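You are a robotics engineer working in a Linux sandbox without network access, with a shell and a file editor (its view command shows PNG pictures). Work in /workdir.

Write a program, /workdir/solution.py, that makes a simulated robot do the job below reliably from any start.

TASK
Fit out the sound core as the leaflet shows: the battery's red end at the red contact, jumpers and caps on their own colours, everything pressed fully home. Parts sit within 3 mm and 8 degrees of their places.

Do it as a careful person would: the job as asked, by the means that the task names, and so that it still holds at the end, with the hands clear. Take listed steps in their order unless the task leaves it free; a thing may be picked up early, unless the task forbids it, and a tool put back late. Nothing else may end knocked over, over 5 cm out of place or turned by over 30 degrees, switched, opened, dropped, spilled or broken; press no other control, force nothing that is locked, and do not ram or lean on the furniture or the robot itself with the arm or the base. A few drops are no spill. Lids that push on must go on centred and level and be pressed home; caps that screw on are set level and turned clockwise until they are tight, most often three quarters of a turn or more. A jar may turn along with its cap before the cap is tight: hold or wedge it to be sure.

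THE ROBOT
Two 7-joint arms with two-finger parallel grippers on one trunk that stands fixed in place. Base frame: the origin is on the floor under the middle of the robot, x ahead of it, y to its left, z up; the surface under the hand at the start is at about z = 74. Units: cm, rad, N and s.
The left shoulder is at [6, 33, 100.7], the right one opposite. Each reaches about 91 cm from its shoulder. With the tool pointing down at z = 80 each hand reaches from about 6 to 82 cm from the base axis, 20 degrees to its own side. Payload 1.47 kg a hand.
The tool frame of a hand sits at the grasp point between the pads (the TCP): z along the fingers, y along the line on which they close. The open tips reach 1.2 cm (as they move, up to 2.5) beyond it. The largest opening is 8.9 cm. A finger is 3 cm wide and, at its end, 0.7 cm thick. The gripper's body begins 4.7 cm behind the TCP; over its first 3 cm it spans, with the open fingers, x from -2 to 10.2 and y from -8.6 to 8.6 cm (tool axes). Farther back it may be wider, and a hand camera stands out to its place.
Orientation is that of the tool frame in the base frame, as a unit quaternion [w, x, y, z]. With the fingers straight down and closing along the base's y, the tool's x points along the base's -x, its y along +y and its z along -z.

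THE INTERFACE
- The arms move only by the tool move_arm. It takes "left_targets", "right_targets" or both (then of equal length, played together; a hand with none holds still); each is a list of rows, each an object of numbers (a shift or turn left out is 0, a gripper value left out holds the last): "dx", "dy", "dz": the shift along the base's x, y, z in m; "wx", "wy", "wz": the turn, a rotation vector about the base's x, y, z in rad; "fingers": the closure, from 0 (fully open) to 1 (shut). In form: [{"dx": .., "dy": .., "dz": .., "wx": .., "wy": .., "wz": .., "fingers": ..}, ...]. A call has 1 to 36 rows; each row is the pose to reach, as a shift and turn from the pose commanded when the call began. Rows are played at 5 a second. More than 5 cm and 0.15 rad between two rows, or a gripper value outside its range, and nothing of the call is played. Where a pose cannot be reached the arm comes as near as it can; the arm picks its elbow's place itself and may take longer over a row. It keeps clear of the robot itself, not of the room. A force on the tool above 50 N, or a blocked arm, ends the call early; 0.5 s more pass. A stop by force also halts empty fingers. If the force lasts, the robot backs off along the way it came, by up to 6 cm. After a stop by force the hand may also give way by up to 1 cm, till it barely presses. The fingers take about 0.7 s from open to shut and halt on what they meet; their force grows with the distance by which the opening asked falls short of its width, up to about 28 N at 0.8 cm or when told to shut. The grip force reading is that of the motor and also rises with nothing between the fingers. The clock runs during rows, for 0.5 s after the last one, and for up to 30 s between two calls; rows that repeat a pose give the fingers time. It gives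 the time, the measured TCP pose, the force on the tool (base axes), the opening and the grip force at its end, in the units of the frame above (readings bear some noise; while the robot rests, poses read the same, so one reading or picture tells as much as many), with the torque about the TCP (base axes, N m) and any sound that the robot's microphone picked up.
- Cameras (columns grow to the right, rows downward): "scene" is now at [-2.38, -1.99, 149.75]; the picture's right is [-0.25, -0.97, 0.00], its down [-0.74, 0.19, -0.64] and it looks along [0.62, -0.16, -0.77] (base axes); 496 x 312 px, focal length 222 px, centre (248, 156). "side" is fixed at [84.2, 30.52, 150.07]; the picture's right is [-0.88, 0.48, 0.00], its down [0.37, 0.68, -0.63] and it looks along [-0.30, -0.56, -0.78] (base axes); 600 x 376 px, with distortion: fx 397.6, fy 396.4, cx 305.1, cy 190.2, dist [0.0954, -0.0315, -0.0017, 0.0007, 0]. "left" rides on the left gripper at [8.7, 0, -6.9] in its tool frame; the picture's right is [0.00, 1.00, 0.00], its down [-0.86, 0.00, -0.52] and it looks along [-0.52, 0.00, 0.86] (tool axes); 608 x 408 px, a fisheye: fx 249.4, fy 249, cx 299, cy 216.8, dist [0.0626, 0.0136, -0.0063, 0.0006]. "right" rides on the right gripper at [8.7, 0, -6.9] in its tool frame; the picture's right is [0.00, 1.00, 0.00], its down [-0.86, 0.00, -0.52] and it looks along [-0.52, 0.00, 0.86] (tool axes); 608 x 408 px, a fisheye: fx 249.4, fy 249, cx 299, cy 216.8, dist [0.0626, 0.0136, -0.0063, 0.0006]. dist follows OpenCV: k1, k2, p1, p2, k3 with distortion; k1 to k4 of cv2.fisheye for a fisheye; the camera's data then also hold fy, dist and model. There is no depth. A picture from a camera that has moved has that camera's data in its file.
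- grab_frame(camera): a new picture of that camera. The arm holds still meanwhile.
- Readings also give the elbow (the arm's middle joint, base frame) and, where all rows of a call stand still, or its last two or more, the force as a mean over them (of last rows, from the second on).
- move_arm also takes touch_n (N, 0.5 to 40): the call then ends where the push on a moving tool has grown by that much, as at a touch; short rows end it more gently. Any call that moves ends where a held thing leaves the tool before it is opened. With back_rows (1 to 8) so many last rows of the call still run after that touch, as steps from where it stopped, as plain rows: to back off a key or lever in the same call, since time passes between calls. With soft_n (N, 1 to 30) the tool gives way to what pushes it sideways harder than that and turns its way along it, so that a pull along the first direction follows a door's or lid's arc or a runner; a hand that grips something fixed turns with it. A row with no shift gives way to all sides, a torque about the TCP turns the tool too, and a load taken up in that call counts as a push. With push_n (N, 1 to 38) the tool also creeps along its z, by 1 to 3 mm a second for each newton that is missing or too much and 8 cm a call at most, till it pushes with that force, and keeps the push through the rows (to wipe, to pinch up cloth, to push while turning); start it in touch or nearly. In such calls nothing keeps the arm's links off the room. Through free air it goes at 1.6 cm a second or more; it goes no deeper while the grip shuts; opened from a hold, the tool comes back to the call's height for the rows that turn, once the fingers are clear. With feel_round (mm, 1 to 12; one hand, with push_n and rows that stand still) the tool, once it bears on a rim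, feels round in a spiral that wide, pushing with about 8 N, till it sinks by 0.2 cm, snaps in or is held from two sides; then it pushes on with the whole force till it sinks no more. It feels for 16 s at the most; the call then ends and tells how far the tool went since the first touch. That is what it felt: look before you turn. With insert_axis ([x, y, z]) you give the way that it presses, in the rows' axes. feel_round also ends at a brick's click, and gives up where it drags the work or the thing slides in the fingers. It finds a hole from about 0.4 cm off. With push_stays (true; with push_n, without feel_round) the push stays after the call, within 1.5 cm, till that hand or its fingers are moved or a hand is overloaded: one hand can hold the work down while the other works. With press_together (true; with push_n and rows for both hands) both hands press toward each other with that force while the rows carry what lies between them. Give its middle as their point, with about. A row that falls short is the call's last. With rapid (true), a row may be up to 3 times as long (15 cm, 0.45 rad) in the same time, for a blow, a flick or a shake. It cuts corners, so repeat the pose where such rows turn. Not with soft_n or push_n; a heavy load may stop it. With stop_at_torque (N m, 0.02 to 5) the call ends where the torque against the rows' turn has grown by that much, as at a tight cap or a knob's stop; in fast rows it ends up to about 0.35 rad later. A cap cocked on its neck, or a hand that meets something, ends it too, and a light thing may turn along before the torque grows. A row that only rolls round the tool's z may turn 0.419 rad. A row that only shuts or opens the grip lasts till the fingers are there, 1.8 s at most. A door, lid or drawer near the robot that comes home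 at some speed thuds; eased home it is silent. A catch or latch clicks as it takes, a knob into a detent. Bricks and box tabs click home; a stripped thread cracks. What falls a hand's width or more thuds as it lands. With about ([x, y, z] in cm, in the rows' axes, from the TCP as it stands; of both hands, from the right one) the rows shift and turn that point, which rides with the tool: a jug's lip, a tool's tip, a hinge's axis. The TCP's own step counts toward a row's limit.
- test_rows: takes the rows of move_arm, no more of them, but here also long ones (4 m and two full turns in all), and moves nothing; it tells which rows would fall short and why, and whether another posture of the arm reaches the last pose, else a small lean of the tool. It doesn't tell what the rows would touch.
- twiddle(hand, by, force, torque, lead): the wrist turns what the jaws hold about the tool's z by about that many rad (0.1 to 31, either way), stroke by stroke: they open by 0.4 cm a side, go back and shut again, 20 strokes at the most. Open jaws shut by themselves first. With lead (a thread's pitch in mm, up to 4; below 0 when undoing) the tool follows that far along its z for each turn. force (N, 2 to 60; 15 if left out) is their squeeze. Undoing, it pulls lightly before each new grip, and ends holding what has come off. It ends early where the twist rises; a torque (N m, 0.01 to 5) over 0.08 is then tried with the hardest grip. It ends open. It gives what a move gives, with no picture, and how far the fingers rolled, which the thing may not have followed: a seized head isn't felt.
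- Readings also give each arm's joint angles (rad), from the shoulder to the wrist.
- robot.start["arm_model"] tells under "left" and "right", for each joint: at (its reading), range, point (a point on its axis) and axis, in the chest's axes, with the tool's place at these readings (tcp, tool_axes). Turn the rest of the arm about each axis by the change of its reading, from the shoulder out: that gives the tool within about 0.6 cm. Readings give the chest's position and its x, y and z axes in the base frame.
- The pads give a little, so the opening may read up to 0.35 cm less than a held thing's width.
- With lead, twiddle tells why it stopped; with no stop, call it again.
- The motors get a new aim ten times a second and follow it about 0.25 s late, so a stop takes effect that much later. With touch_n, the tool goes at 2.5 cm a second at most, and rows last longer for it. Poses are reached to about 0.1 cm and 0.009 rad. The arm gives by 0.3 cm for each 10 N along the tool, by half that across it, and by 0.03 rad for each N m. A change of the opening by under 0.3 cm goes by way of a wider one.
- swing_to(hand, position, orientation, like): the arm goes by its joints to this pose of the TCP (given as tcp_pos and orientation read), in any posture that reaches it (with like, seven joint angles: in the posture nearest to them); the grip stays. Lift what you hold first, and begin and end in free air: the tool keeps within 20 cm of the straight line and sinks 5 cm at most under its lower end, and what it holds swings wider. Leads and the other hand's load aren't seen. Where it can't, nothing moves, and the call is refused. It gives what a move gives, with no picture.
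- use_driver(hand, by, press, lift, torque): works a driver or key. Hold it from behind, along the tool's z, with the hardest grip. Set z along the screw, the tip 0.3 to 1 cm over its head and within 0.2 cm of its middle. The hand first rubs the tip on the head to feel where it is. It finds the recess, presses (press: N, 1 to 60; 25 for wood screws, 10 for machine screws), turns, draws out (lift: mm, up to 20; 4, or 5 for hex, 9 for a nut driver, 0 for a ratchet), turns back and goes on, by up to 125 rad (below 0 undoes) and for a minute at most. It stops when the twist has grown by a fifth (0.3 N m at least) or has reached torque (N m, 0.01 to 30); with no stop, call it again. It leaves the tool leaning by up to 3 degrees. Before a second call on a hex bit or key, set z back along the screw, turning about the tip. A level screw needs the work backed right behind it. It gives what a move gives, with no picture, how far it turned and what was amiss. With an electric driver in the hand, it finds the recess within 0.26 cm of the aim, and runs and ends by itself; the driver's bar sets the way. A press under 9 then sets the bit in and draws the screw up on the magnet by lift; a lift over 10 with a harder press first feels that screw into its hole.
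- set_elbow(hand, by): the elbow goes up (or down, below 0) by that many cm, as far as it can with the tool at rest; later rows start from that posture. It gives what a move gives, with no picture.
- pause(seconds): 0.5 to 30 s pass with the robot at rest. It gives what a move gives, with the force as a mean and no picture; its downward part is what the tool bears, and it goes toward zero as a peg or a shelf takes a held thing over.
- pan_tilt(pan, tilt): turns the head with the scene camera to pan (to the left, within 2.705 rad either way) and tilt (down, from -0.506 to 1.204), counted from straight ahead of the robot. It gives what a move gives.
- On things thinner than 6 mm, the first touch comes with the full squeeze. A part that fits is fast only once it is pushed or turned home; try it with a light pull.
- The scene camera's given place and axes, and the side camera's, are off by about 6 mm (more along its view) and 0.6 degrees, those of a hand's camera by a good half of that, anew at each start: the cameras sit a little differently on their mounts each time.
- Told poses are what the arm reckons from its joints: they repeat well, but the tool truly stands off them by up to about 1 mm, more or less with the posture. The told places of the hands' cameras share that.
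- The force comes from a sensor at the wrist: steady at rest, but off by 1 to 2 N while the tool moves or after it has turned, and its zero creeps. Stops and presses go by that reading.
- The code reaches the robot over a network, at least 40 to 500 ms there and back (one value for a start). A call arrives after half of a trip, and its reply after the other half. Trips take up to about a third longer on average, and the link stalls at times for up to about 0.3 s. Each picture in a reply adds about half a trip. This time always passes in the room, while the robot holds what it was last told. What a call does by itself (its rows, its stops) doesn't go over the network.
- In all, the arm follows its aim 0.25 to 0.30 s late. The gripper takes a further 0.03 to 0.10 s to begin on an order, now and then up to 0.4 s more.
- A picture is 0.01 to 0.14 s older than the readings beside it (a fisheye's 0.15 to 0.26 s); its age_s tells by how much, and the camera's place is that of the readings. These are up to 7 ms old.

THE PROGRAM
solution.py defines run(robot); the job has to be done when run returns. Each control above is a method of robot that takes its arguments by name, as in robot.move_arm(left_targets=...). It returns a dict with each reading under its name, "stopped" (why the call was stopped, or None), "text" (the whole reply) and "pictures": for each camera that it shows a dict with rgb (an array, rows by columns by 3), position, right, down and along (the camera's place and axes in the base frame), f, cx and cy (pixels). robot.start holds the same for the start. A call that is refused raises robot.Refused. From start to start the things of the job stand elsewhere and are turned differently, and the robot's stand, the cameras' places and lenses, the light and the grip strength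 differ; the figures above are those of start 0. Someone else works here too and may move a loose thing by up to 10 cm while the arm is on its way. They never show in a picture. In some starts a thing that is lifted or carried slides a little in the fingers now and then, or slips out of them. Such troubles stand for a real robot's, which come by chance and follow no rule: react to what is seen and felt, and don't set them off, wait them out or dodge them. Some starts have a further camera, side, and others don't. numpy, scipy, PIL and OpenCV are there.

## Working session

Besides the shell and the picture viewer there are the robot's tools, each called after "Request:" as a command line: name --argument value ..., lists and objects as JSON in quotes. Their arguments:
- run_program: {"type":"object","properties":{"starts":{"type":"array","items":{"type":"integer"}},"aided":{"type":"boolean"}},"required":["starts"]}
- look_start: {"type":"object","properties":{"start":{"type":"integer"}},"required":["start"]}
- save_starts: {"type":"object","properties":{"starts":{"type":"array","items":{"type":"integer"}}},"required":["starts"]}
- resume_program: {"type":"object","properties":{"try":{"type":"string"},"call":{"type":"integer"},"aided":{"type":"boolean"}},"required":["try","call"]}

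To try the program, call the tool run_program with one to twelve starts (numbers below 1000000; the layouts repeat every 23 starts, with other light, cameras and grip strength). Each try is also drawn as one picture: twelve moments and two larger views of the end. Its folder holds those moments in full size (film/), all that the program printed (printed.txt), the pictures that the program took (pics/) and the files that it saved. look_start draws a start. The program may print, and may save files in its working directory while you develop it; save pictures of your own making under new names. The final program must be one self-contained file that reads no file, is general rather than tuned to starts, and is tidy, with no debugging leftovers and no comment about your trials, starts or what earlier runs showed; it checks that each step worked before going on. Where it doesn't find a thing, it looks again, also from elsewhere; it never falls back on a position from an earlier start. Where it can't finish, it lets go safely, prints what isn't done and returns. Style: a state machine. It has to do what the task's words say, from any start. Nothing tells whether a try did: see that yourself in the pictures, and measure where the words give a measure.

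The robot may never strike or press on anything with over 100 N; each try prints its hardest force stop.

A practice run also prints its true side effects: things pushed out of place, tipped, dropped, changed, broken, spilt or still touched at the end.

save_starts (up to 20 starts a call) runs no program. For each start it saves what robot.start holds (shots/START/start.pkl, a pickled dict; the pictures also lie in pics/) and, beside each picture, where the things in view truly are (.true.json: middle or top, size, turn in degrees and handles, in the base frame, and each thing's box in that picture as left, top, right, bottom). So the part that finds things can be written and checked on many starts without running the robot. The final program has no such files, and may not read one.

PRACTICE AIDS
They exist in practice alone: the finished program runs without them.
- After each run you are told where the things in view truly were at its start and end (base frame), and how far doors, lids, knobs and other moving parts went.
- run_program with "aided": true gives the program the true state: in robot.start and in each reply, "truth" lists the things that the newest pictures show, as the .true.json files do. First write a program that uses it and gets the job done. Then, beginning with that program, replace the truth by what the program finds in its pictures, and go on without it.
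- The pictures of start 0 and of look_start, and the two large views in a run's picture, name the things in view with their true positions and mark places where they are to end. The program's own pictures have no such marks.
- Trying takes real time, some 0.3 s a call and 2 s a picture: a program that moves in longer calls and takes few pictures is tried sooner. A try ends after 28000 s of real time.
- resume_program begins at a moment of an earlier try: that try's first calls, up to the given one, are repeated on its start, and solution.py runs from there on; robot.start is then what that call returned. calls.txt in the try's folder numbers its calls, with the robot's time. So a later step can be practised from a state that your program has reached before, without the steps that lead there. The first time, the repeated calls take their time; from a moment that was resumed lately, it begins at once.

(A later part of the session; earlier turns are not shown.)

```bash
cd /workdir; cat src/80_job*
```

```text
# ---------------------------------------------------------------- the job

class Job(Bench):
    """The state machine: each state is a method that does one thing, checks it and returns the next state."""

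    def __init__(self, robot):
        super().__init__(robot)
        self.robot, self.tries = robot, collections.Counter()
        self.part, self.move, self.gripped, self.held, self.home, self.were_open = None, None, None, None, None, 0

    def run(self):
        state = self.find
        while state:
            try:
                state = state()
            except (Mishap, self.robot.Refused) as mishap:
                print(f'Mishap: {mishap}.')
                state = None if state == self.finish else self.recover if self.again('mishap', 40) else self.finish
        for part in self.parts:
            if not part.fitted:
                print(f'Not done: the {part.name} is not fitted.')
        if self.open_latches() > 0:
            print('Not done: a part has not snapped home.')

    def again(self, what, most, part=None):
        """Counts one more try at something; tells whether that is still within the most that are allowed."""
        tries = (part or self).tries
        tries[what] += 1
        return tries[what] <= most

    # States that find things

    def find(self):
        """Finds the board in the first pictures, or else by turning the head."""
        views = [View(self.robot.start['pictures'][name]) for name in ('scene', *HANDS)]
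        for pan in (0, 0.6, -0.6, None):
            board, share = find_board(views, TABLE)
            if share > 0.3:
                self.set_board(board)
                return self.survey
            if pan is not None:
                self.robot.pan_tilt(pan=pan, tilt=0.85)
                views.append(View(self.robot.grab_frame(camera='scene')['pictures']['scene']))
        return None

    def survey(self):
        """Looks over the whole table, calibrates the hand cameras on the board and the spine, and finds the parts."""
        for arm in self.arms:
            if not arm.swing(PARKED[arm.hand]):
                self.travel(arm, PARKED[arm.hand])
        wide = self.tour(INNER_STOPS, 21)
        for arm, side in zip(self.arms[::-1], (-1, 1)):
            at = apply(self.board, [np.clip(apply(inv(self.board), [60, 10 * side, 0])[0], -8, 8), 0, 1])
            for yaw in (-110, -35, 35, 110):
                self.look(at + 13.5 * Z + 7 * turn(Z, yaw)[:3, 0], at, [arm], [yaw - 15, yaw, yaw + 15])
        board, agreement = calibrate(self.views, self.arms, self.board)
        if agreement < 0.3:
            self.set_board(find_board(wide, TABLE)[0])
            return self.survey if self.again('survey', 2) else self.finish
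        self.set_board(board)
        self.locate(wide, self.views[len(wide):])
        return self.choose

    def choose(self):
        """Takes up the first step of the leaflet that is not done."""
        self.part = part = next((part for part in self.parts if not part.fitted), None)
        self.move, self.were_open = None, max(self.open_latches(), 0)
        if part is None:
            return self.review
        return self.search if part.pose is None else self.plan if part.quality > SURE else self.inspect

    def search(self):
        """Looks for a part whose place is not known: by turns round where it was last seen and all over the table."""
        part, count = self.part, self.part.tries['search']
        if not self.again('search', 8, part):
            return self.finish
        if count % 4 == 3:
            self.forget()
        alone = sum(other.pose is None for other in self.parts) == 1
        if count % 2 == 0 and alone and part.last_seen is not None:
            self.locate(self.look_round(part.last_seen, 14 if count else 20, np.array([90, 180, 270]) + 8 * count))
        else:
            self.locate(self.tour(INNER_STOPS + OUTER_STOPS, 21 - count / 2))
        return self.choose

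    def inspect(self):
        """Looks at the part from close by, to learn just how it lies."""
        part = self.part
        angles = np.array([105, 255] if not over_spine(self.board, part.middle) else [70, 140, 210, 280])
        views = self.look_round(part.middle, 13.5, angles + 40 * (part.tries['pick'] % 2))
        if views:
            part.quality, T = Search(part.kind, part.middle, 0.9, views, self.board, self.things(part)).lying()
        if not views or part.quality < part.least:
            part.ruled_out.append(part.middle)
            part.lose()
            return self.choose
        part.pose = T
        return self.check if self.in_pocket(part, T) else self.plan

    # States that move a part

    def plan(self):
        """Chooses the arm and the grip, and whether the part must be set down on the way or a neighbour moved first."""
        wanted = self.part
        if not self.again('plan', 14, wanted):
            return self.finish
        others = sorted(self.loose(wanted), key=lambda other: np.linalg.norm(other.middle - wanted.middle))
        for part in [wanted] + [other for other in others if np.linalg.norm(other.middle - wanted.middle) < 9]:
            relief, seat = Relief(self.board, self.things(part)), self.seat(part) if part is wanted else None
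            for drops in ([0], [0, 0.5, 1]):
                self.move = plan_move(part.kind, part.pose, seat, relief, self.arms, drops, part.missed)
                if self.move:
                    self.part = part
                    return self.pick
        if self.again('stuck', 1, wanted):
            self.forget()
            return self.choose
        return self.nudge

    def nudge(self):
        """Pushes a part that cannot be gripped where it lies gently aside."""
        part = self.part
        sweep = plan_sweep(part.kind.shape, part.pose, Relief(self.board, self.things(part)), self.arms)
        if sweep is None:
            self.forget()
            return self.choose
        arm, start, end = sweep
        self.travel(arm, start, 0)
        if arm.follow([start], 0.5, rest=1, touch_n=3):
            arm.follow([end], 0.4, touch_n=3)
        part.lose()
        return self.choose

    def pick(self):
        """Makes sure from above that the part still lies there, and grips it."""
        part, (arm, width, take, _, _) = self.part, self.move
        grip = inv(part.pose) @ take
        back = pose(at=(part.kind.shape.radius + 0.6) * unit(Z - take[2, 1] * take[:3, 1]))
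        part.tries['pick'] += 1
        self.travel(arm, back @ take, width + PLAY)
        search = Search(part.kind, part.middle, 0.6, [arm.picture()], self.board, self.things(part))
        _, quality, T = search.refine(part.pose, spread((0.2, 0.2, 0.01), (0.1, 0.1, 1)))
        if quality < part.quality * 0.7 ** (1 + part.tries['doubt']):
            part.tries['doubt'] += 1
            return self.inspect
        part.pose, take = T, T @ grip
        arm.follow([back @ take, take], 0.5, rest=1, touch_n=5)
        off = (arm.pose - take)[:3, 3]
        if np.linalg.norm(off) > 0.25 or not (arm.grip(0) and self.has_part()):
            raise Mishap(f'the fingers did not get hold of the {part.name}')
        self.gripped = self.held = shift(*-off @ take[:3, :3] * [1, 0, 1]) @ inv(grip)
        self.load = apply(self.held, part.kind.shape.corners)
        part.tries['search'], part.tries['doubt'], part.ruled_out = 0, 0, []
        return self.carry

    def carry(self):
        """Takes the part to just over its seat, or over the spot where it is to be set down."""
        self.travel(self.arm, self.move.put)
        return self.align if self.move.seats else self.set_down

    def put_back(self):
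        """Takes the part back to where it lay, to be gripped anew."""
        self.move = self.move._replace(put=self.part.pose @ inv(self.gripped), seats=False)
        return self.carry

    def set_down(self):
        """Lowers the part till it touches, and lets go."""
        put = self.move.put
        self.arm.follow([shift(z=1.5) @ put, put], 0.5, rest=1, touch_n=4)
        self.let_go()
        self.part.quality = 0
        return self.choose

    def align(self):
        """Holds the part just over its seat and learns from a picture how the two truly stand to each other."""
        arm, part = self.arm, self.part
        above = shift(z=part.depth + 0.5) @ self.seated_tool()
        if not arm.follow([shift(z=1.5) @ above, above], 0.5, touch_n=4):
            raise Mishap(f'the {part.name} did not get to its seat')
        view = arm.picture()
        if abs(self.see_hold(view)) > 0.14 and self.again('slide', 3, part):
            raise Mishap(f'the {part.name} has slid in the fingers')
        self.see_spine(view, self.seat(part)[:3, 3], [(part.kind.shape, view.tool @ self.held)])
        self.home = self.seated_tool()
        return self.insert

    def insert(self):
        """Lowers the part into its seat and presses, a little harder each time, till it snaps or is down."""
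        arm, part, heard = self.arm, self.part, len(self.arm.sounds)
        arm.follow([shift(z=part.depth + 0.25) @ self.home], 0.3, rest=0, touch_n=4)
        arm.follow([shift(z=-0.1) @ self.home], 0.1, rest=1, touch_n=3)
        for force, options in ((5, {}), (8, {'feel_round': 3})):
            if self.has_part() and self.on_rim():
                arm.push(force, **options)
        for force in (5, 7, 9, 11, 13, 16) if part.snaps else (7, 12):
            home = 'snap' in arm.sounds[heard:] if part.snaps else force > 7 and self.height() < 0.15
            if self.has_part() and not home and not self.on_rim():
                arm.push(force)
        part.snapped = 'snap' in arm.sounds[heard:]
        if not self.has_part():
            raise Mishap(f'the {part.name} has slipped out of the fingers')
        if part.snapped or -0.25 < self.height() < 0.35:
            self.let_go()
            return self.check
        once_more = self.height() > 0 and part.tries['insert'] % 2 == 0
        arm.follow([shift(z=part.depth + 2) @ self.home], 0.3)
        part.tries['insert'] += 1
        if not once_more:
            raise Mishap(f'the {part.name} did not go in')
        return self.align

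    # States that make sure

    def check(self):
        """Looks whether the part sits in its seat; has it pressed home or taken up again if it does not."""
        part = self.part
        self.travel(self.arm, self.arm.pose)
        quality, height = self.see_seated(part, [self.arm.picture()])
        part.snapped = part.snapped or part.snaps and self.open_latches() < 0
        if not part.snapped and (part.snaps or quality < FOUND or height > 0.15):
            views = self.look_round(self.seat(part)[:3, 3], 14, (120, 240))
            quality, height = self.see_seated(part, views)
            otherwise, T = Search(part.kind, part.middle, 0.9, views, self.board, self.things(part)).lying()
            if otherwise > max(quality + 0.05, FOUND) and not self.in_pocket(part, T):
                part.quality, part.pose = otherwise, T
                return self.plan
            if quality < 0.2:
                part.lose()
                return self.choose
            if (part.snaps or height > 0.15) and self.again('tamp', 2, part):
                return self.tamp
            if part.snaps or height > 0.25:
                part.tries['tamp'] = 0
                return self.plan
        self.mark_fitted(part, True)
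        return self.relatch if self.open_latches() > self.were_open else self.choose

    def tamp(self):
        """Presses on a part that is in its seat but not home; has it looked for if the fingers do not meet it there."""
        part = self.part
        missing, part.snapped = self.press_on(part, (7, 11, 14, 18))
        if part.snapped or not missing:
            return self.check
        part.ruled_out.append(part.middle)
        part.lose()
        return self.choose

    def relatch(self):
        """Presses home again what has popped out: the part under the one just fitted, that one itself, or a neighbour."""
        fitted = self.part
        self.close_latches(lambda part: (part.name != HOSTS.get(fitted.name), np.abs(part.seat - fitted.seat).sum()),
                           (4,), self.were_open)
        return self.choose

    def review(self):
        """With every step done, presses on each part while a latch is open, and looks at those that have none."""
        for forces in ((4,), (4, 8, 12), (4, 7)) if self.again('review', 1) else ():
            self.close_latches(lambda part: (part.snapped, part.name not in HOSTS.values()), forces)
        for part in self.parts:
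            if part.name in PLAIN and part.name != 'crystal' and self.again('review', 1, part):
                self.mark_fitted(part, False)
                self.part = part
                self.look_round(self.seat(part)[:3, 3], 14, [180])
                return self.check
        return self.finish

    def recover(self):
        """After a mishap, has a part that is still held put back, and has one that is not looked for or looked at."""
        part = self.part
        if part is None:
            return self.survey
        if self.move:
            part.missed.append(self.move.take)
        if self.held is not None:
            self.arm.grip(0)
            if self.has_part():
                return self.put_back
            self.let_go()
            if np.linalg.norm((part.pose - self.seat(part))[:2, 3]) < 3:
                return self.check
            part.lose()
        elif self.move and self.move.arm is self.arm and self.arm.opening < self.move.width:
            self.arm.grip(self.move.width + PLAY)
        if len(part.missed) == 2 and self.again('forget', 1, part):
            self.forget()
        part.quality = 0
        return self.choose

    def finish(self):
        """Sets down whatever is still held, and takes the hands clear."""
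        if self.held is not None:
            self.arm.follow([shift(z=TABLE - apply(self.arm.pose, self.load)[:, 2].min()) @ self.arm.pose], 0.5, touch_n=4)
            self.let_go()
        self.park()

    # What the states share

    def has_part(self):
        return -0.5 < self.arm.opening - self.move.width < 0.15

    def height(self):
        """How far the held part still is over its seat."""
        return (self.arm.pose - self.home)[2, 3]

    def on_rim(self):
        return self.height() > min(self.part.depth - 0.15, 0.85)

    def in_pocket(self, part, T):
        """Whether a part at that pose has entered its seat."""
        seat = part.kind.nearest(T, self.seat(part))
        off = apply(T, part.kind.shape.middle) - apply(seat, part.kind.shape.middle)
        return np.linalg.norm(off[:2]) < 0.25 and off[2] < part.depth and angle_between(seat, T) < 10

    def seated_tool(self):
        """The tool pose that has the held part in its seat."""
        return self.part.kind.nearest(self.arm.pose @ self.held, self.seat(self.part)) @ inv(self.held)

    def let_go(self):
        self.part.pose, self.held, self.load = self.arm.pose @ self.held, None, np.empty((0, 3))
        self.arm.grip(self.move.width + PLAY)

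    def see_hold(self, view):
        """Learns from a picture how the part lies between the fingers; gives how far it has slid across the view."""
        kind, T = self.part.kind, view.tool @ self.gripped
        middle, closer = apply(T, kind.shape.middle), view.tool[:3, 1]
        ray = unit(middle - view.eye)
        across = np.cross(closer, ray)
        axes = np.kron(np.eye(2), np.array([across, closer, ray]).T)
        stiffness = axes @ spread((0.1, 0.1, 0.002), (0.3, 0.1, 0.3)) @ axes.T
        search = Search(kind, middle, 1.2, [view], self.board, self.things(self.part))
        found = []
        for start in np.arange(-6, 7) * 0.15:
            _, quality, S = search.refine(shift(*start * across) @ T, stiffness)
            slide = (apply(S, kind.shape.middle) - middle) @ across
            found.append((quality - (0.1 if kind.faint else 0.04) * (abs(slide) > 0.14), slide, S))
        self.dev, slide, S = max(found, key=lambda item: item[0])
        self.held = inv(view.tool) @ S
        return slide

    def see_seated(self, part, views):
        """How well the pictures show the part in its seat, and how far it stands up out of it."""
        kind = part.kind
        self.see_spine(views[0], self.seat(part)[:3, 3], [(kind.shape, self.seat(part))])
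        seat = kind.nearest(part.pose, self.seat(part))
        search = Search(kind, apply(seat, kind.shape.middle), 1.5, views, self.board, self.things(part))
        start = search.best(seat[None], np.arange(0, part.depth + 0.3, 0.07)[:, None] * Z, 1)[0]
        _, part.quality, part.pose = search.refine(start, spread((0.01, 0.01, 0.2), 1))
        return part.quality, (part.pose - seat)[2, 3]

    def close_latches(self, order, forces, allowed=0):
        """Presses on the fitted parts that snap, in that order, for as long as too many latches are open."""
        for part in sorted((part for part in self.parts if part.fitted and part.snaps), key=order):
            if self.open_latches() > allowed:
                self.press_on(part, forces)

    def press_on(self, part, forces):
        """Presses on a part in its seat with each force in turn; tells whether it was missing and whether it snapped.

        The shut finger tips press on its top. A part that carries others is gripped by its sides instead.
        """
        gripped, (_, half_width, top) = part.name in HOSTS.values(), part.kind.shape.high
        opening, tips, yaws = (2 * half_width + PLAY, part.depth + 0.42, [0, 180]) if gripped else (0, top, [90, -90])
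        tools = self.seat(part) @ shift(z=tips + tip_height(opening)) @ turn(Z, yaws) @ DOWN
        cost, arm, tool = min(((cost, arm, tool) for arm in self.arms
                               for cost, tool in zip(arm.effort(shift(z=3) @ tools), tools)), key=lambda way: way[0])
        heard, missing = len(arm.sounds), False
        if np.isfinite(cost):
            self.travel(arm, tool, opening)
            self.home = tool
            arm.follow([shift(z=top - tips + 1) @ tool, shift(z=-0.1) @ tool], 0.2, rest=1, touch_n=3)
            if self.height() < 0.7:
                arm.grip(0)
                arm.push(forces[0])
                missing = arm.opening < half_width if gripped else self.height() < -0.27
                for force in forces[1:]:
                    if not missing and 'snap' not in arm.sounds[heard:]:
                        arm.push(force)
                arm.grip(opening)
            self.travel(arm, arm.pose)
        return missing, 'snap' in arm.sounds[heard:]


def run(robot):
    Job(robot).run()
```

```bash
cd /workdir; cat src/50_arm* src/44_search*; cat dev/build.py
```

```text
# ---------------------------------------------------------------- arms

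DOWN = pose(np.diag([1., -1., -1.]))
WIDEST = 8.88
PARKED = {'left': shift(32, 36, 128) @ DOWN, 'right': shift(32, -36, 128) @ DOWN}


def tip_height(opening):
    """How far the finger tips reach beyond the TCP at that opening."""
    return np.sqrt(5.5 ** 2 - (opening / 2 - 0.89) ** 2) - 3.0


class HandView(View):
    """A hand camera's picture, with the tool's pose and the fingers that stand in it."""

    def __init__(self, picture, arm, opening):
        super().__init__(picture)
        self.arm, self.opening = arm, opening
        self.place()

    def place(self):
        self.pose = self.told @ self.arm.mount
        self.eye, self.tool = self.pose[:3, 3], self.pose @ inv(self.arm.camera)
        self.hiders = [(shape, self.tool @ turn(Z, side) @ shift(0, self.opening / 2, tip_height(self.opening)))
                       for finger, side in zip(FINGERS, (0, 180)) for shape in (finger, KNUCKLE)]


class Arm:
    """One arm: its readings, its kinematics and its plain moves."""

    def __init__(self, robot, hand):
        self.robot, self.hand = robot, hand
        model = robot.start['arm_model'][hand]
        chest = pose(np.array(robot.start['chest axes']).T, robot.start['chest position'])
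        self.at, (self.low, self.high) = np.array(model['at']), np.array(model['range']).T
        self.points, self.axes = apply(chest, model['point']), unit(np.array(model['axis']) @ chest[:3, :3].T)
        self.tool = chest @ pose(Rotation.from_matrix(np.array(model['tool_axes']).T).as_matrix(), model['tcp'])
        self.offset = np.eye(4)  # from the tool's told pose to the pose that goes with the last picture
        self.sounds, self.wall = [], None
        self.read(robot.start)
        self.camera, self.mount = inv(self.pose) @ View(robot.start['pictures'][hand]).told, np.eye(4)

    def listen(self, reply):
        self.sounds += re.findall(r'snap|pop', ''.join(re.findall(r'heard:.*', reply['text'])))
        return reply

    def read(self, reply):
        self.reply = self.listen(reply)
        quaternion, at, self.joints, self.force, self.opening = (
            np.array(reply[f'{self.hand}_{name}'], float)
            for name in ('orientation', 'tcp_pos', 'joint angles', 'contact_force', 'opening'))
        self.told = pose(Rotation.from_quat(np.roll(quaternion, -1)).as_matrix(), at)
        self.pose = self.told @ self.offset
        return reply

    def forward(self, q):
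        """Tool poses for many postures, with a point and the direction of each joint's axis."""
        T, points, axes = np.tile(np.eye(4), (len(q), 1, 1)), [], []
        for point, axis, angle in zip(self.points, self.axes, (q - self.at).T):
            points.append(apply(T, point))
            axes.append(T[:, :3, :3] @ axis)
            T = T @ twist(np.c_[np.zeros((len(q), 3)), angle[:, None] * axis], point)
        return T @ self.tool, np.stack(points, 1), np.stack(axes, 1)

    def lack(self, q, goals):
        T, points, axes = self.forward(q)
        turns = Rotation.from_matrix(goals[:, :3, :3] @ T[:, :3, :3].transpose(0, 2, 1)).as_rotvec()
        J = np.concatenate([np.cross(axes, T[:, None, :3, 3] - points) / 30, axes], 2).transpose(0, 2, 1)
        return np.c_[(goals - T)[:, :3, 3] / 30, turns], J

    def inverse(self, goals):
        """Elbow-up joint angles for many tool poses, and whether each is reached clear of the joints' ends."""
        wrist = apply(goals, -24 * Z) - self.points[0]
        q = np.tile([0, 0.3, 0, 1.5, 0, 1.3, 0.], (len(goals), 1))
        q[:, 0] = np.arctan2(wrist[:, 1], wrist[:, 0]) * self.axes[0, 2]
        error, J = self.lack(q, goals)
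        q[:, 6] = np.einsum('ni,ni->n', error[:, 3:], J[:, 3:, 6])
        for _ in range(20):
            error, J = self.lack(q, goals)
            J[:, :, 2] = 0
            step = (J.transpose(0, 2, 1) @ np.linalg.solve(J @ J.transpose(0, 2, 1) + 1e-3 * np.eye(6), error[..., None]))[..., 0]
            q += step / np.maximum(1, np.abs(step).max(1, keepdims=True) / 0.4)
            q[:, :6] = np.clip(q[:, :6], self.low[:6] + 0.15, self.high[:6] - 0.15)
            q[:, 3] = np.maximum(q[:, 3], 0.55)
        q[:, 6] = (q[:, 6] + np.pi) % (2 * np.pi) - np.pi
        return q, (np.abs(self.lack(q, goals)[0]).max(1) < 0.004) & (np.abs(q[:, 6]) < self.high[6] - 0.35) & self.free(q)

    def free(self, q):
        """Which postures keep the wrist off the trunk and the other, parked hand, and the links off the wall."""
        points = self.forward(q)[1]
        wrist = points[:, 5]
        off_trunk = (wrist[:, 0] > 20) & (np.linalg.norm(wrist[:, :2], axis=1) > 29)
        off_hand = np.linalg.norm(wrist - PARKED[self.hand][:3, 3] * [1, -1, 1], axis=1) > 20
        return off_trunk & off_hand & (apply(inv(self.wall), points)[..., 0].max(1) < -7)

    def effort(self, goals):
        """A cost for each tool pose: it grows as the arm stretches, folds or nears a joint's end, and is endless beyond."""
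        q, reached = self.inverse(goals)
        slack = np.minimum(q - self.low, self.high - q).min(1)
        strain = np.maximum([1 - q[:, 3], q[:, 3] - 2.3, 0.7 - q[:, 5], 0.6 - slack], 0).sum(0)
        return np.where(reached & (q[:, 5] > 0.3), 3 * strain + 0.05 * np.abs(q[:, 6]), np.inf)

    def way(self, start, goal):
        """Poses from one to the other as evenly turning joints would give them, but at an even climb."""
        first, last = self.inverse(np.array([start, goal]))[0]
        way = self.forward(np.linspace(first, last, 13))[0]
        way[:, 2, 3] = np.linspace(start[2, 3], goal[2, 3], len(way))
        way[0], way[-1] = start, goal
        return way

    def ease(self, q, way):
        """Through how many of the poses rows, which always change the joints least, keep the arm in a good posture."""
        for count, T in enumerate(way):
            for _ in range(6):
                (error,), (J,) = self.lack(q[None], T[None])
                step = np.linalg.lstsq(J, error, rcond=None)[0]
                q = q + step / max(1, np.abs(step).max() / 0.1)
            slack = np.minimum(q - self.low, self.high - q).min()
            if min(0.9 - abs(q[2]), q[3] - 0.45, q[5] - 0.25, slack - 0.15, 0.03 - np.abs(error).max()) < 0 or not self.free(q[None])[0]:
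                return count
        return len(way)

    def is_near(self, T, distance, degrees):
        return np.linalg.norm((T - self.pose)[:3, 3]) < distance and angle_between(T, self.pose) < degrees

    def arrive(self, T, options):
        """Makes up for a small shortfall; tells whether the hand is at that pose."""
        if not self.is_near(T, 0.6, 3) and self.is_near(T, 3, 7):
            self.play([T] * 3, **options)
        return self.is_near(T, 0.6, 3)

    def play(self, poses, opening=None, **options):
        """Plays one row for each pose; tells whether the call ran to its end."""
        rows = []
        for T in poses:
            change = untwist(T @ inv(self.pose), self.told[:3, 3]) / [100, 100, 100, 1, 1, 1]
            rows.append(dict(zip(('dx', 'dy', 'dz', 'wx', 'wy', 'wz'), change.tolist())))
            if opening is not None:
                rows[-1]['fingers'] = float(np.clip(1 - opening / WIDEST, 0, 1))
        return not self.read(self.robot.move_arm(**{self.hand + '_targets': rows}, **options))['stopped']

    def follow(self, corners, step=4.8, opening=None, rest=3, **options):
        """Goes through the poses in straight lines, by at most `step` cm a row, and rests at the last for some rows."""
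        corners = [self.pose, *corners]
        changes = [untwist(B @ inv(A), A[:3, 3]) for A, B in zip(corners, corners[1:])]
        ends = np.cumsum([0] + [max(np.linalg.norm(c[:3]) / step, np.linalg.norm(c[3:]) / 0.14, 1e-6) for c in changes])
        places = np.interp(np.linspace(0, ends[-1], int(np.ceil(ends[-1])) + 1)[1:], ends, np.arange(len(ends)))
        legs = np.minimum(places.astype(int), len(changes) - 1)
        poses = [twist(changes[k] * (t - k), corners[k][:3, 3]) @ corners[k] for k, t in zip(legs, places)]
        poses += poses[-1:] * rest
        while poses:
            count = min(36, np.argmax(np.r_[angle_between(np.array(poses), self.pose) > 115, True]))
            if not (self.play(poses[:count], opening, **options) and self.arrive(poses[count - 1], options)):
                return False
            poses = poses[count:]
        return True

    def swing(self, T):
        """Goes to a pose by the joints, into the elbow-up posture; tells whether it did."""
        quaternion = np.roll(Rotation.from_matrix(T[:3, :3]).as_quat(), 1)
        try:
            reply = self.robot.swing_to(hand=self.hand, position=T[:3, 3].tolist(), orientation=quaternion.tolist(),
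                                        like=self.inverse(T[None])[0][0].tolist())
        except self.robot.Refused:
            return False
        return not self.read(reply)['stopped']

    def push(self, force, **options):
        """Presses straight down with that force and gives way to the sides."""
        return self.play([self.pose] * 6, push_n=force, insert_axis=[0, 0, -1], **(options or {'soft_n': 2}))

    def grip(self, opening):
        return self.play([self.pose] * 2, opening)

    def picture(self):
        view = HandView(self.listen(self.robot.grab_frame(camera=self.hand))['pictures'][self.hand], self, self.opening)
        self.offset, self.pose = inv(self.told) @ view.tool, view.tool
        return view


# ---------------------------------------------------------------- finding parts

def lattice(x, y, z, step):
    """Shifts in even steps, up to that far either way along each axis."""
    return np.array(list(itertools.product(*[np.arange(-round(r / step), round(r / step) + 1) * step for r in (x, y, z)])))


def ground_height(board, points):
    return board[2, 3] - BOARD[2] * (beyond_board(board, points) > 0)


def over_spine(board, points):
    return (np.abs(apply(inv(board), points)[..., :2]) < (16.5, 2.6)).all(-1)


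def hints(views, board, known, kinds):
    """For each kind, the places in the work area where its paints and unexplained edges gather; the likeliest first."""
    cell = 0.4
    local = np.stack(np.meshgrid(np.arange(-WALLS[0], WALLS[0], cell), np.arange(-FRONT, 32, cell), 0), -1)[:, :, 0]
    grid = apply(board, local)
    grid[..., 2] = ground_height(board, grid) + 0.9 + 1.6 * over_spine(board, grid)
    free = in_work_area(board, grid, 0.5)
    votes, count = {kind: 0 for kind in kinds}, 0
    for view in views:
        patch, pixels = Patch(view, board, known), view.project(grid)
        weight = free * (view.sample(pixels, np.float32(patch.open)) > 0.9) * view.holds(pixels)
        weight = weight * np.minimum(1, 22 / np.linalg.norm(grid - view.eye, axis=-1)) ** 4
        edges = np.maximum(patch.edges.max(0), 0) * ~patch.busy
        for kind in kinds:
            colour = np.max([patch.colour(paint) for paint in kind.tells], (0, 1)).clip(0)
            votes[kind] += weight * view.sample(pixels, np.float32(colour + edges * kind.faint))
        count += weight
    found = {}
    for kind in kinds:
        vote = cv2.GaussianBlur(votes[kind] / (count + 0.3), (0, 0), 0.4 * kind.shape.radius / cell)
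        peaks = (vote == cv2.dilate(vote, np.ones((7, 7)))) & (vote > 0.08)
        found[kind] = grid[peaks][np.argsort(-vote[peaks])][:6]
    return found


def views_of(views, at, count):
    """The nearest pictures that show a place whole."""
    around = at + lattice(1.2, 1.2, 0, 1.2)
    seen = [view for view in views if np.linalg.norm(view.eye - at) < 42 and view.clear(around).mean() > 0.7]
    return sorted(seen, key=lambda view: np.linalg.norm(view.eye - at))[:count]


class Search:
    """Matches one kind of part against what some pictures show round a place."""

    def __init__(self, kind, at, reach, views, board, known):
        self.kind, self.at, self.reach, self.views, self.board = kind, at, reach, views, board
        self.near = [(shape, T) for shape, T in known if np.linalg.norm(apply(T, shape.middle) - at) < shape.radius + 9]
        size = reach + kind.shape.radius
        self.patches = [Patch(view, board, self.near, at + lattice(size, size, size, size) * [1, 1, 0.7]) for view in views]

    def best(self, poses, shifts, count):
        """The best few of the poses, each at its best shift."""
        scores = sum(patch.scores(self.kind, poses, shifts)[0] for patch in self.patches[:3])
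        kept = []
        for k in np.argsort(-scores.max(1)):
            T = shift(*shifts[scores[k].argmax()]) @ poses[k]
            if all(angle_between(other, T @ self.kind.looks).min() > 25 or abs(other[2, 3] - T[2, 3]) > 0.9 for other in kept):
                kept.append(T)
                if len(kept) == count:
                    break
        return kept

    def refine(self, T, stiffness):
        """Fits a pose on the edges; gives its score, its quality from 0 to 1 and the pose."""
        T, agreement = fit(self.views, self.kind.shape, T, stiffness, self.near, (4, 2, 2))
        score, most = np.sum([[value.item() for value in patch.scores(self.kind, T[None], np.zeros((1, 3)), self.near)]
                              for patch in self.patches], 0)
        return score + agreement * most, (score / max(most, 1) + agreement) / 2, T

    def tumbled(self, T):
        """Like refine, after trying the part at tilts and heights round that pose."""
        for degrees, reach in ((16, 0.6), (9, 0.3)):
            turns = twist(np.c_[np.zeros((27, 3)), np.radians(lattice(degrees, degrees, degrees, degrees))],
                          apply(T, self.kind.shape.middle))
            T = self.best(turns @ T, lattice(reach, reach, reach, 0.15), 1)[0]
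        score, quality, T = self.refine(T, spread(0.3, 10))
        return score - 0.06 * abs(score), quality, T

    def lying(self):
        """The quality and the pose of the likeliest way in which the part lies there, flat or leaning on something."""
        kind, size = self.kind, self.kind.shape.radius + self.reach
        around = lattice(size, size, 0, size / 2)
        heights = ground_height(self.board, self.at + around)
        levels, shifts = np.unique(heights), lattice(self.reach, self.reach, 0, 0.15)
        starts = self.best(np.concatenate([kind.laid(kind.rests, self.at, level) for level in levels]), shifts, 3)
        found = [self.refine(T, spread((0.3, 0.3, 0.03), (0.3, 0.3, 10))) for T in starts]
        quality = max(found, key=lambda item: item[0])[1]
        if over_spine(self.board, self.at):
            tilted = twist(np.c_[np.zeros((5, 3)), lattice(0.4, 0.4, 0, 0.4)[::2]])[:, None] @ kind.rests
            starts = self.best(kind.laid(np.concatenate(tilted), self.at, levels[-1] + 1.6), lattice(self.reach, self.reach, 1.6, 0.25), 5)
        elif len(levels) > 1 and quality > 0.1:
            tilt = turn(unit(np.cross((heights - heights.mean()) @ around, Z)), 25)
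            starts = starts[:2] + self.best(kind.laid(tilt @ kind.rests, self.at, levels[0]), shifts, 2)
        if len(starts) > 3 or 0.1 < quality < 0.45:
            found += [self.tumbled(T) for T in starts]
        return max((item for item in found if not self.is_buried(item[2])), key=lambda item: item[0], default=(0, 0, None))[1:]

    def is_buried(self, T):
        """Whether the part would lie inside or under something else at that pose."""
        points = apply(T, self.kind.shape.cloud)
        return any(shape.hides(apply(inv(S), self.at + 90 * Z), apply(inv(S), points), 0.25).mean() > 0.12 for shape, S in self.near)
import sys,glob,pickle
src=''.join(open(f).read() for f in sorted(glob.glob('/workdir/src/*.py')))
if sys.argv[1:2]!=['final']:
    src+=open('/workdir/dev/hook.py').read()
    for a in sys.argv[1:]:
        if a.startswith('resume='):
            run,n=a[7:].split(':'); d=pickle.load(open(f'/workdir/runs/{run}/state{int(n):04d}.pkl','rb')); d['n']=int(n)
            d['arm_model']=pickle.load(open('/workdir/shots/%d/start.pkl'%(int(run.split('start')[1])%23),'rb'))['arm_model']
            src+=f'RESUME={pickle.dumps(d)!r}\n'
        elif a.endswith('.py'): src+=open(a).read()
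        else: src+=a+'\n'
open('/workdir/solution.py','w').write(src); compile(src,'s','exec')
```

```bash
cd /workdir; cat src/20_mesh* src/30_view*
```

```text
# ---------------------------------------------------------------- shapes

class Solid:
    """A surface through a series of rings: from the underside outwards, up, and in again over the top."""

    def __init__(self, rings, paint, rounding=0.):
        self.rings, self.rounding = np.asarray(rings, float), rounding
        self.paint = [paint] * (len(rings) - 1) if isinstance(paint, str) else paint

    def moved(self, T):
        return Solid(apply(T, self.rings), self.paint, self.rounding)


def frame(profile, paint, at=(0, 0), rounding=0.):
    """A rectangular solid; the profile lists half length, half width and height."""
    rings = [[(at[0] + i * a, at[1] + j * b, z) for i, j in ((1, -1), (1, 1), (-1, 1), (-1, -1))]
             for a, b, z in profile]
    return Solid(rings, paint, rounding)


def box(length, width, low, high, paint, at=(0, 0), rounding=0.):
    a, b = length / 2, width / 2
    return frame([(0, 0, low), (a, b, low), (a, b, high), (0, 0, high)], paint, at, rounding)


def lathe(profile, paint, at=(0, 0), sides=24):
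    """A round solid; the profile lists radius and height."""
    a = np.arange(sides) * 2 * np.pi / sides
    return Solid([np.c_[at[0] + r * np.cos(a), at[1] + r * np.sin(a), np.full(sides, z)] for r, z in profile], paint)


def pocket(length, width, low, high, wall, lead, paint, x):
    """Four walls round a hollow of that length and width, with a lead-in at their top."""
    a, b = length / 2, width / 2
    return frame([(a, b, low), (a + wall, b + wall, low), (a + wall, b + wall, high), (a + lead, b + lead, high),
                  (a, b, high - lead), (a, b, low)], paint, (x, 0))


class Shape:
    """Solids as faces to hide things behind, with points along their edges and over their surface."""

    def __init__(self, solids, spacing=0.12, grain=0.2):
        self.solids, quads, paints, edges = solids, [], [], []
        for solid in solids:
            r, s = solid.rings, np.roll(solid.rings, -1, 1)
            faces = np.stack([r[:-1], s[:-1], s[1:], r[1:]], 2)
            normals = unit(np.cross(faces[:, :, 2] - faces[:, :, 0], faces[:, :, 3] - faces[:, :, 1]))
            quads.append(faces.reshape(-1, 4, 3))
            paints += [p for p in solid.paint for _ in r[0]]
            for k, j in np.ndindex(normals.shape[:2]):
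                pairs = [(r[k + 1, j], normals[k, j - 1], False)]
                if k:
                    pairs.append((s[k, j], normals[k - 1, j], solid.paint[k] != solid.paint[k - 1]))
                for end, other, border in pairs:
                    bend = normals[k, j] @ other
                    if border or bend < 0.9999:
                        edges.append(np.r_[r[k, j], end, normals[k, j], other, border or bend < 0.85, solid.rounding])
        self.quads, self.paints, self.lines = np.concatenate(quads), np.array(paints), np.array(edges)
        areas = np.cross(self.quads[:, 2] - self.quads[:, 0], self.quads[:, 3] - self.quads[:, 1]) / 2
        self.normals, self.paint_names = unit(areas), sorted(set(paints))
        self.corners = np.unique(self.quads.reshape(-1, 3).round(4), axis=0)
        self.low, self.high = self.corners.min(0), self.corners.max(0)
        self.middle = (self.low + self.high) / 2
        self.radius = np.linalg.norm(self.corners - self.middle, axis=1).max()
        self.sample_edges(spacing)
        self.sample_surface(np.linalg.norm(areas, axis=1), grain)

    def sample_edges(self, spacing):
        lengths = np.linalg.norm(self.lines[:, 3:6] - self.lines[:, :3], axis=1)
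        counts = np.maximum(1, np.round(lengths / spacing)).astype(int)
        self.line_of = np.repeat(np.arange(len(counts)), counts)
        self.share = np.concatenate([(np.arange(n) + 0.5) / n for n in counts])
        line = self.lines[self.line_of]
        self.along = unit(line[:, 3:6] - line[:, :3])
        self.sides = line[:, 6:12].reshape(-1, 2, 3)
        self.crease, self.rounding = line[:, 12] > 0, line[:, 13]
        self.edge = line[:, :3] + self.share[:, None] * (line[:, 3:6] - line[:, :3])
        self.span = (lengths / counts)[self.line_of]

    def sample_surface(self, areas, grain):
        count = int(areas.sum() / grain ** 2)
        steps = np.arange(count) + 0.5
        face = np.searchsorted(np.cumsum(areas), steps / count * areas.sum())
        q = self.quads[face]
        w0, w1 = np.linalg.norm(q[:, 1] - q[:, 0], axis=1), np.linalg.norm(q[:, 2] - q[:, 3], axis=1)
        u, t = steps * 0.7548776662 % 1, steps * 0.5698402910 % 1
        v = t * (w0 + w1) / (w0 + np.sqrt((1 - t) * w0 ** 2 + t * w1 ** 2) + 1e-12)
        weights = np.c_[(1 - u) * (1 - v), u * (1 - v), u * v, (1 - u) * v]
        self.skin = np.einsum('nk,nki->ni', weights, q)
        self.skin_normal, self.skin_paint, self.skin_area = self.normals[face], self.paints[face], grain ** 2
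        cloud = np.r_[self.corners, self.edge[self.crease], self.skin]
        self.cloud = cloud[np.unique(np.floor(cloud / grain + 0.37), axis=0, return_index=True)[1]]

    def hides(self, eye, points, slack=0.03):
        """Which of the points lie behind this shape as seen from the eye (all in the shape's frame)."""
        height = np.einsum('fi,fi->f', eye - self.quads[:, 0], self.normals)
        hidden = np.zeros(len(points), bool)
        rays = (points - eye).astype(np.float32)
        to_middle = self.middle - eye
        near = np.flatnonzero(np.linalg.norm(np.cross(unit(rays), to_middle), axis=1) < self.radius)
        quads = self.quads[height > 0] - eye
        if len(near) and len(quads):
            rays = rays[near]
            inside = rays @ self.normals[height > 0].T.astype(np.float32) + height[height > 0] < -slack
            for k in range(4):
                inside &= rays @ np.cross(quads[:, k], quads[:, k - 3]).T.astype(np.float32) <= 1e-6
            hidden[near] = inside.any(1)
        return hidden

    def outline(self, eye):
        """The edge points that show from the eye: index, place, and the way in which their picture moves."""
        facing = np.einsum('nki,ni->nk', self.sides, unit(eye - self.edge)) > 0
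        rim = facing[:, 0] != facing[:, 1]
        index = np.flatnonzero(rim | (facing[:, 0] & self.crease))
        index = index[~self.hides(eye, self.edge[index])]
        at, outward, rim = self.edge[index], self.sides[index].sum(1), rim[index]
        across = unit(np.cross(eye - at, self.along[index]))
        across *= np.where(np.einsum('ni,ni->n', across, outward) < 0, -1, 1)[:, None]
        at = at + self.rounding[index, None] * (np.where(rim[:, None], across, unit(outward)) - outward)
        return index, at, across, rim


# ---------------------------------------------------------------- pictures

class View:
    """One picture with its camera."""

    def __init__(self, picture):
        self.rgb = np.asarray(picture['rgb'], np.float32)
        self.focal = np.array([picture['f'], picture.get('fy', picture['f'])])
        self.centre = np.array([picture['cx'], picture['cy']])
        self.fisheye = picture.get('model') == 'fisheye'
        self.dist = picture.get('dist')
        axes = np.array([picture['right'], picture['down'], picture['along']], float).T
        self.told = pose(Rotation.from_matrix(axes).as_matrix(), picture['position'])
        self.pose, self.eye, self.hiders, self.light = self.told, self.told[:3, 3], [], None

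    def project(self, points):
        c = (points - self.eye) @ self.pose[:3, :3]
        if not self.fisheye:
            return self.centre + self.focal * c[..., :2] / np.maximum(c[..., 2:], 1e-3)
        r = np.maximum(np.hypot(c[..., 0], c[..., 1]), 1e-9)
        return self.centre + self.focal * c[..., :2] * (self.bend(np.arctan2(r, c[..., 2])) / r)[..., None]

    def bend(self, angle):
        k, square = self.dist, angle * angle
        return angle * (1 + square * (k[0] + square * (k[1] + square * (k[2] + square * k[3]))))

    def rays(self, pixels):
        """The direction in which each pixel of a fisheye looks."""
        flat = (pixels - self.centre) / self.focal
        r, angles = np.maximum(np.linalg.norm(flat, axis=-1, keepdims=True), 1e-9), np.linspace(0, 1.5, 200)
        angle = np.interp(r, self.bend(angles), angles)
        return np.concatenate([flat / r * np.sin(angle), np.cos(angle)], -1) @ self.pose[:3, :3].T

    def holds(self, pixels, border=6):
        """Whether pixels lie in the picture, inside the lens circle and off the gripper's housing."""
        u, v = pixels[..., 0], pixels[..., 1]
        height, width = self.rgb.shape[:2]
        inside = (u > border) & (v > border) & (u < width - border) & (v < height - border)
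        if self.fisheye:
            inside &= np.hypot(u - self.centre[0], v - self.centre[1]) < 1.12 * self.focal[0] - border
            inside &= v < self.centre[1] + 0.58 * self.focal[1] - border
        return inside

    def sample(self, pixels, image=None):
        flat = pixels.reshape(len(pixels), -1, 2).astype(np.float32)
        image = self.rgb if image is None else image
        found = cv2.remap(image, flat, None, cv2.INTER_CUBIC, borderMode=cv2.BORDER_REPLICATE)
        return found.reshape(pixels.shape[:-1] + image.shape[2:])

    def clear(self, points, hiders=()):
        """Which points show in the picture, with the fingers and the given shapes in the way."""
        seen = self.holds(self.project(points))
        for shape, T in itertools.chain(self.hiders, hiders):
            back = inv(T)
            seen[seen] = ~shape.hides(apply(back, self.eye), apply(back, points[seen]), 0.06)
        return seen


class Edges:
    """A shape's edges in one picture, each point with the colour steps that were found across it."""

    def __init__(self, view, shape, T, reach, hiders=(), keep=None, own=False):
        index, at, across, rim = shape.outline(apply(inv(T), view.eye))
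        at, across, along = apply(T, at), across @ T[:3, :3].T, shape.along[index] @ T[:3, :3].T
        seen = np.ones(len(at), bool) if keep is None else keep(at)
        seen[seen] = view.holds(view.project(at[seen])) if own else view.clear(at[seen], hiders)
        self.view, self.index, self.at, self.rim = view, index[seen], at[seen], rim[seen]
        self.pixels = view.project(self.at)
        normal = (view.project(self.at + 0.01 * across[seen]) - self.pixels) / 0.01
        tangent = (view.project(self.at + 0.01 * along[seen]) - self.pixels) / 0.01
        self.gain = across[seen] * np.linalg.norm(normal, axis=1, keepdims=True)
        self.weight = np.minimum(1, shape.span[self.index] * np.linalg.norm(tangent, axis=1) / 3)
        self.normal = unit(normal)
        self.steps, self.strength = np.zeros((2, len(self.at), 4))
        if len(self.at):
            self.find_steps(unit(tangent), reach)

    def find_steps(self, tangent, reach):
        offsets = np.arange(-reach - 1, reach + 1.1, 0.5)
        line = self.pixels[:, None] + offsets[:, None] * self.normal[:, None]
        strips = [self.view.sample(line + k * tangent[:, None]) for k in (-1.2, 0, 1.2)]
        colour = sum(strips) / 3

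        def contrast(change, level):
            grey = change.mean(-1, keepdims=True)
            return np.linalg.norm(grey + 1.5 * (change - grey), axis=-1) / (level.mean(-1) + 40)

        slope = contrast(colour[:, 2:] - colour[:, :-2], colour[:, 1:-1])
        sideways = contrast(strips[2] - strips[0], colour)[:, 2:-2] / 2.4
        before, here, after = slope[:, :-2], slope[:, 1:-1], slope[:, 2:]
        top = (here > before) & (here >= after)
        place = offsets[2:-2] + 0.25 * (before - after) / np.minimum(before + after - 2 * here, -1e-9) * top
        size = np.maximum(here - 1.5 * sideways, 0) * top
        best = np.argsort(-size, axis=1)[:, :4]
        size = np.take_along_axis(size, best, 1)
        self.steps = np.take_along_axis(place, best, 1)
        self.strength = size ** 2 / (size ** 2 + 0.035 ** 2) * (0.6 + 0.4 * size / (size[:, :1] + 1e-9))

    def motion(self, about):
        """How far each point moves across its edge, in pixels, with a twist round `about`."""
        return np.hstack([self.gain, np.cross(self.at - about, self.gain)])

    def agreement(self, blur=0.8):
        return (self.strength * np.exp(-0.5 * (self.steps / blur) ** 2)).max(1, initial=0)


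def settle(J, edges, stiffness, blurs, pull=None):
    """The change of the unknowns that lays the edges on their colour steps, and what is known of it."""
    steps, strength, weight = (np.concatenate([getattr(e, k) for e in edges]) for k in ('steps', 'strength', 'weight'))
    pull = np.zeros(J.shape[1]) if pull is None else pull
    delta, known = np.zeros(J.shape[1]), stiffness
    for blur in blurs:
        for _ in range(3):
            odds = strength * np.exp(-0.5 * ((steps - (J @ delta)[:, None]) / blur) ** 2)
            odds *= (weight / (odds.sum(1) + 0.15) / max(blur, 1) ** 2)[:, None]
            known = (J.T * odds.sum(1)) @ J + stiffness
            delta = np.linalg.solve(known, J.T @ (odds * steps).sum(1) + stiffness @ pull)
    return delta, known


def spread(shifts, degrees):
    """The stiffness of a pose that is known to within those shifts and turns."""
    return np.diag(1 / np.r_[np.broadcast_to(shifts, 3), np.radians(np.broadcast_to(degrees, 3))] ** 2)


def fit(views, shape, T, stiffness, hiders=(), reaches=(5, 3, 2), keep=None):
    """Refines a pose on the edges in the pictures; gives it with the share of its edges that were found."""
    first = T
    for reach in reaches:
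        about = apply(T, shape.middle)
        edges = [Edges(view, shape, T, reach, hiders, keep) for view in views]
        J = np.vstack([e.motion(about) for e in edges])
        delta, _ = settle(J, edges, stiffness, (reach / 2.5, reach / 3.5), untwist(first @ inv(T), about))
        T = twist(delta, about) @ T
    edges = [Edges(view, shape, T, 2, hiders, keep) for view in views]
    weight = np.concatenate([e.weight * np.where(e.rim, 1, 0.5) for e in edges])
    return T, weight @ np.concatenate([e.agreement() for e in edges]) / max(weight.sum(), 5)
```

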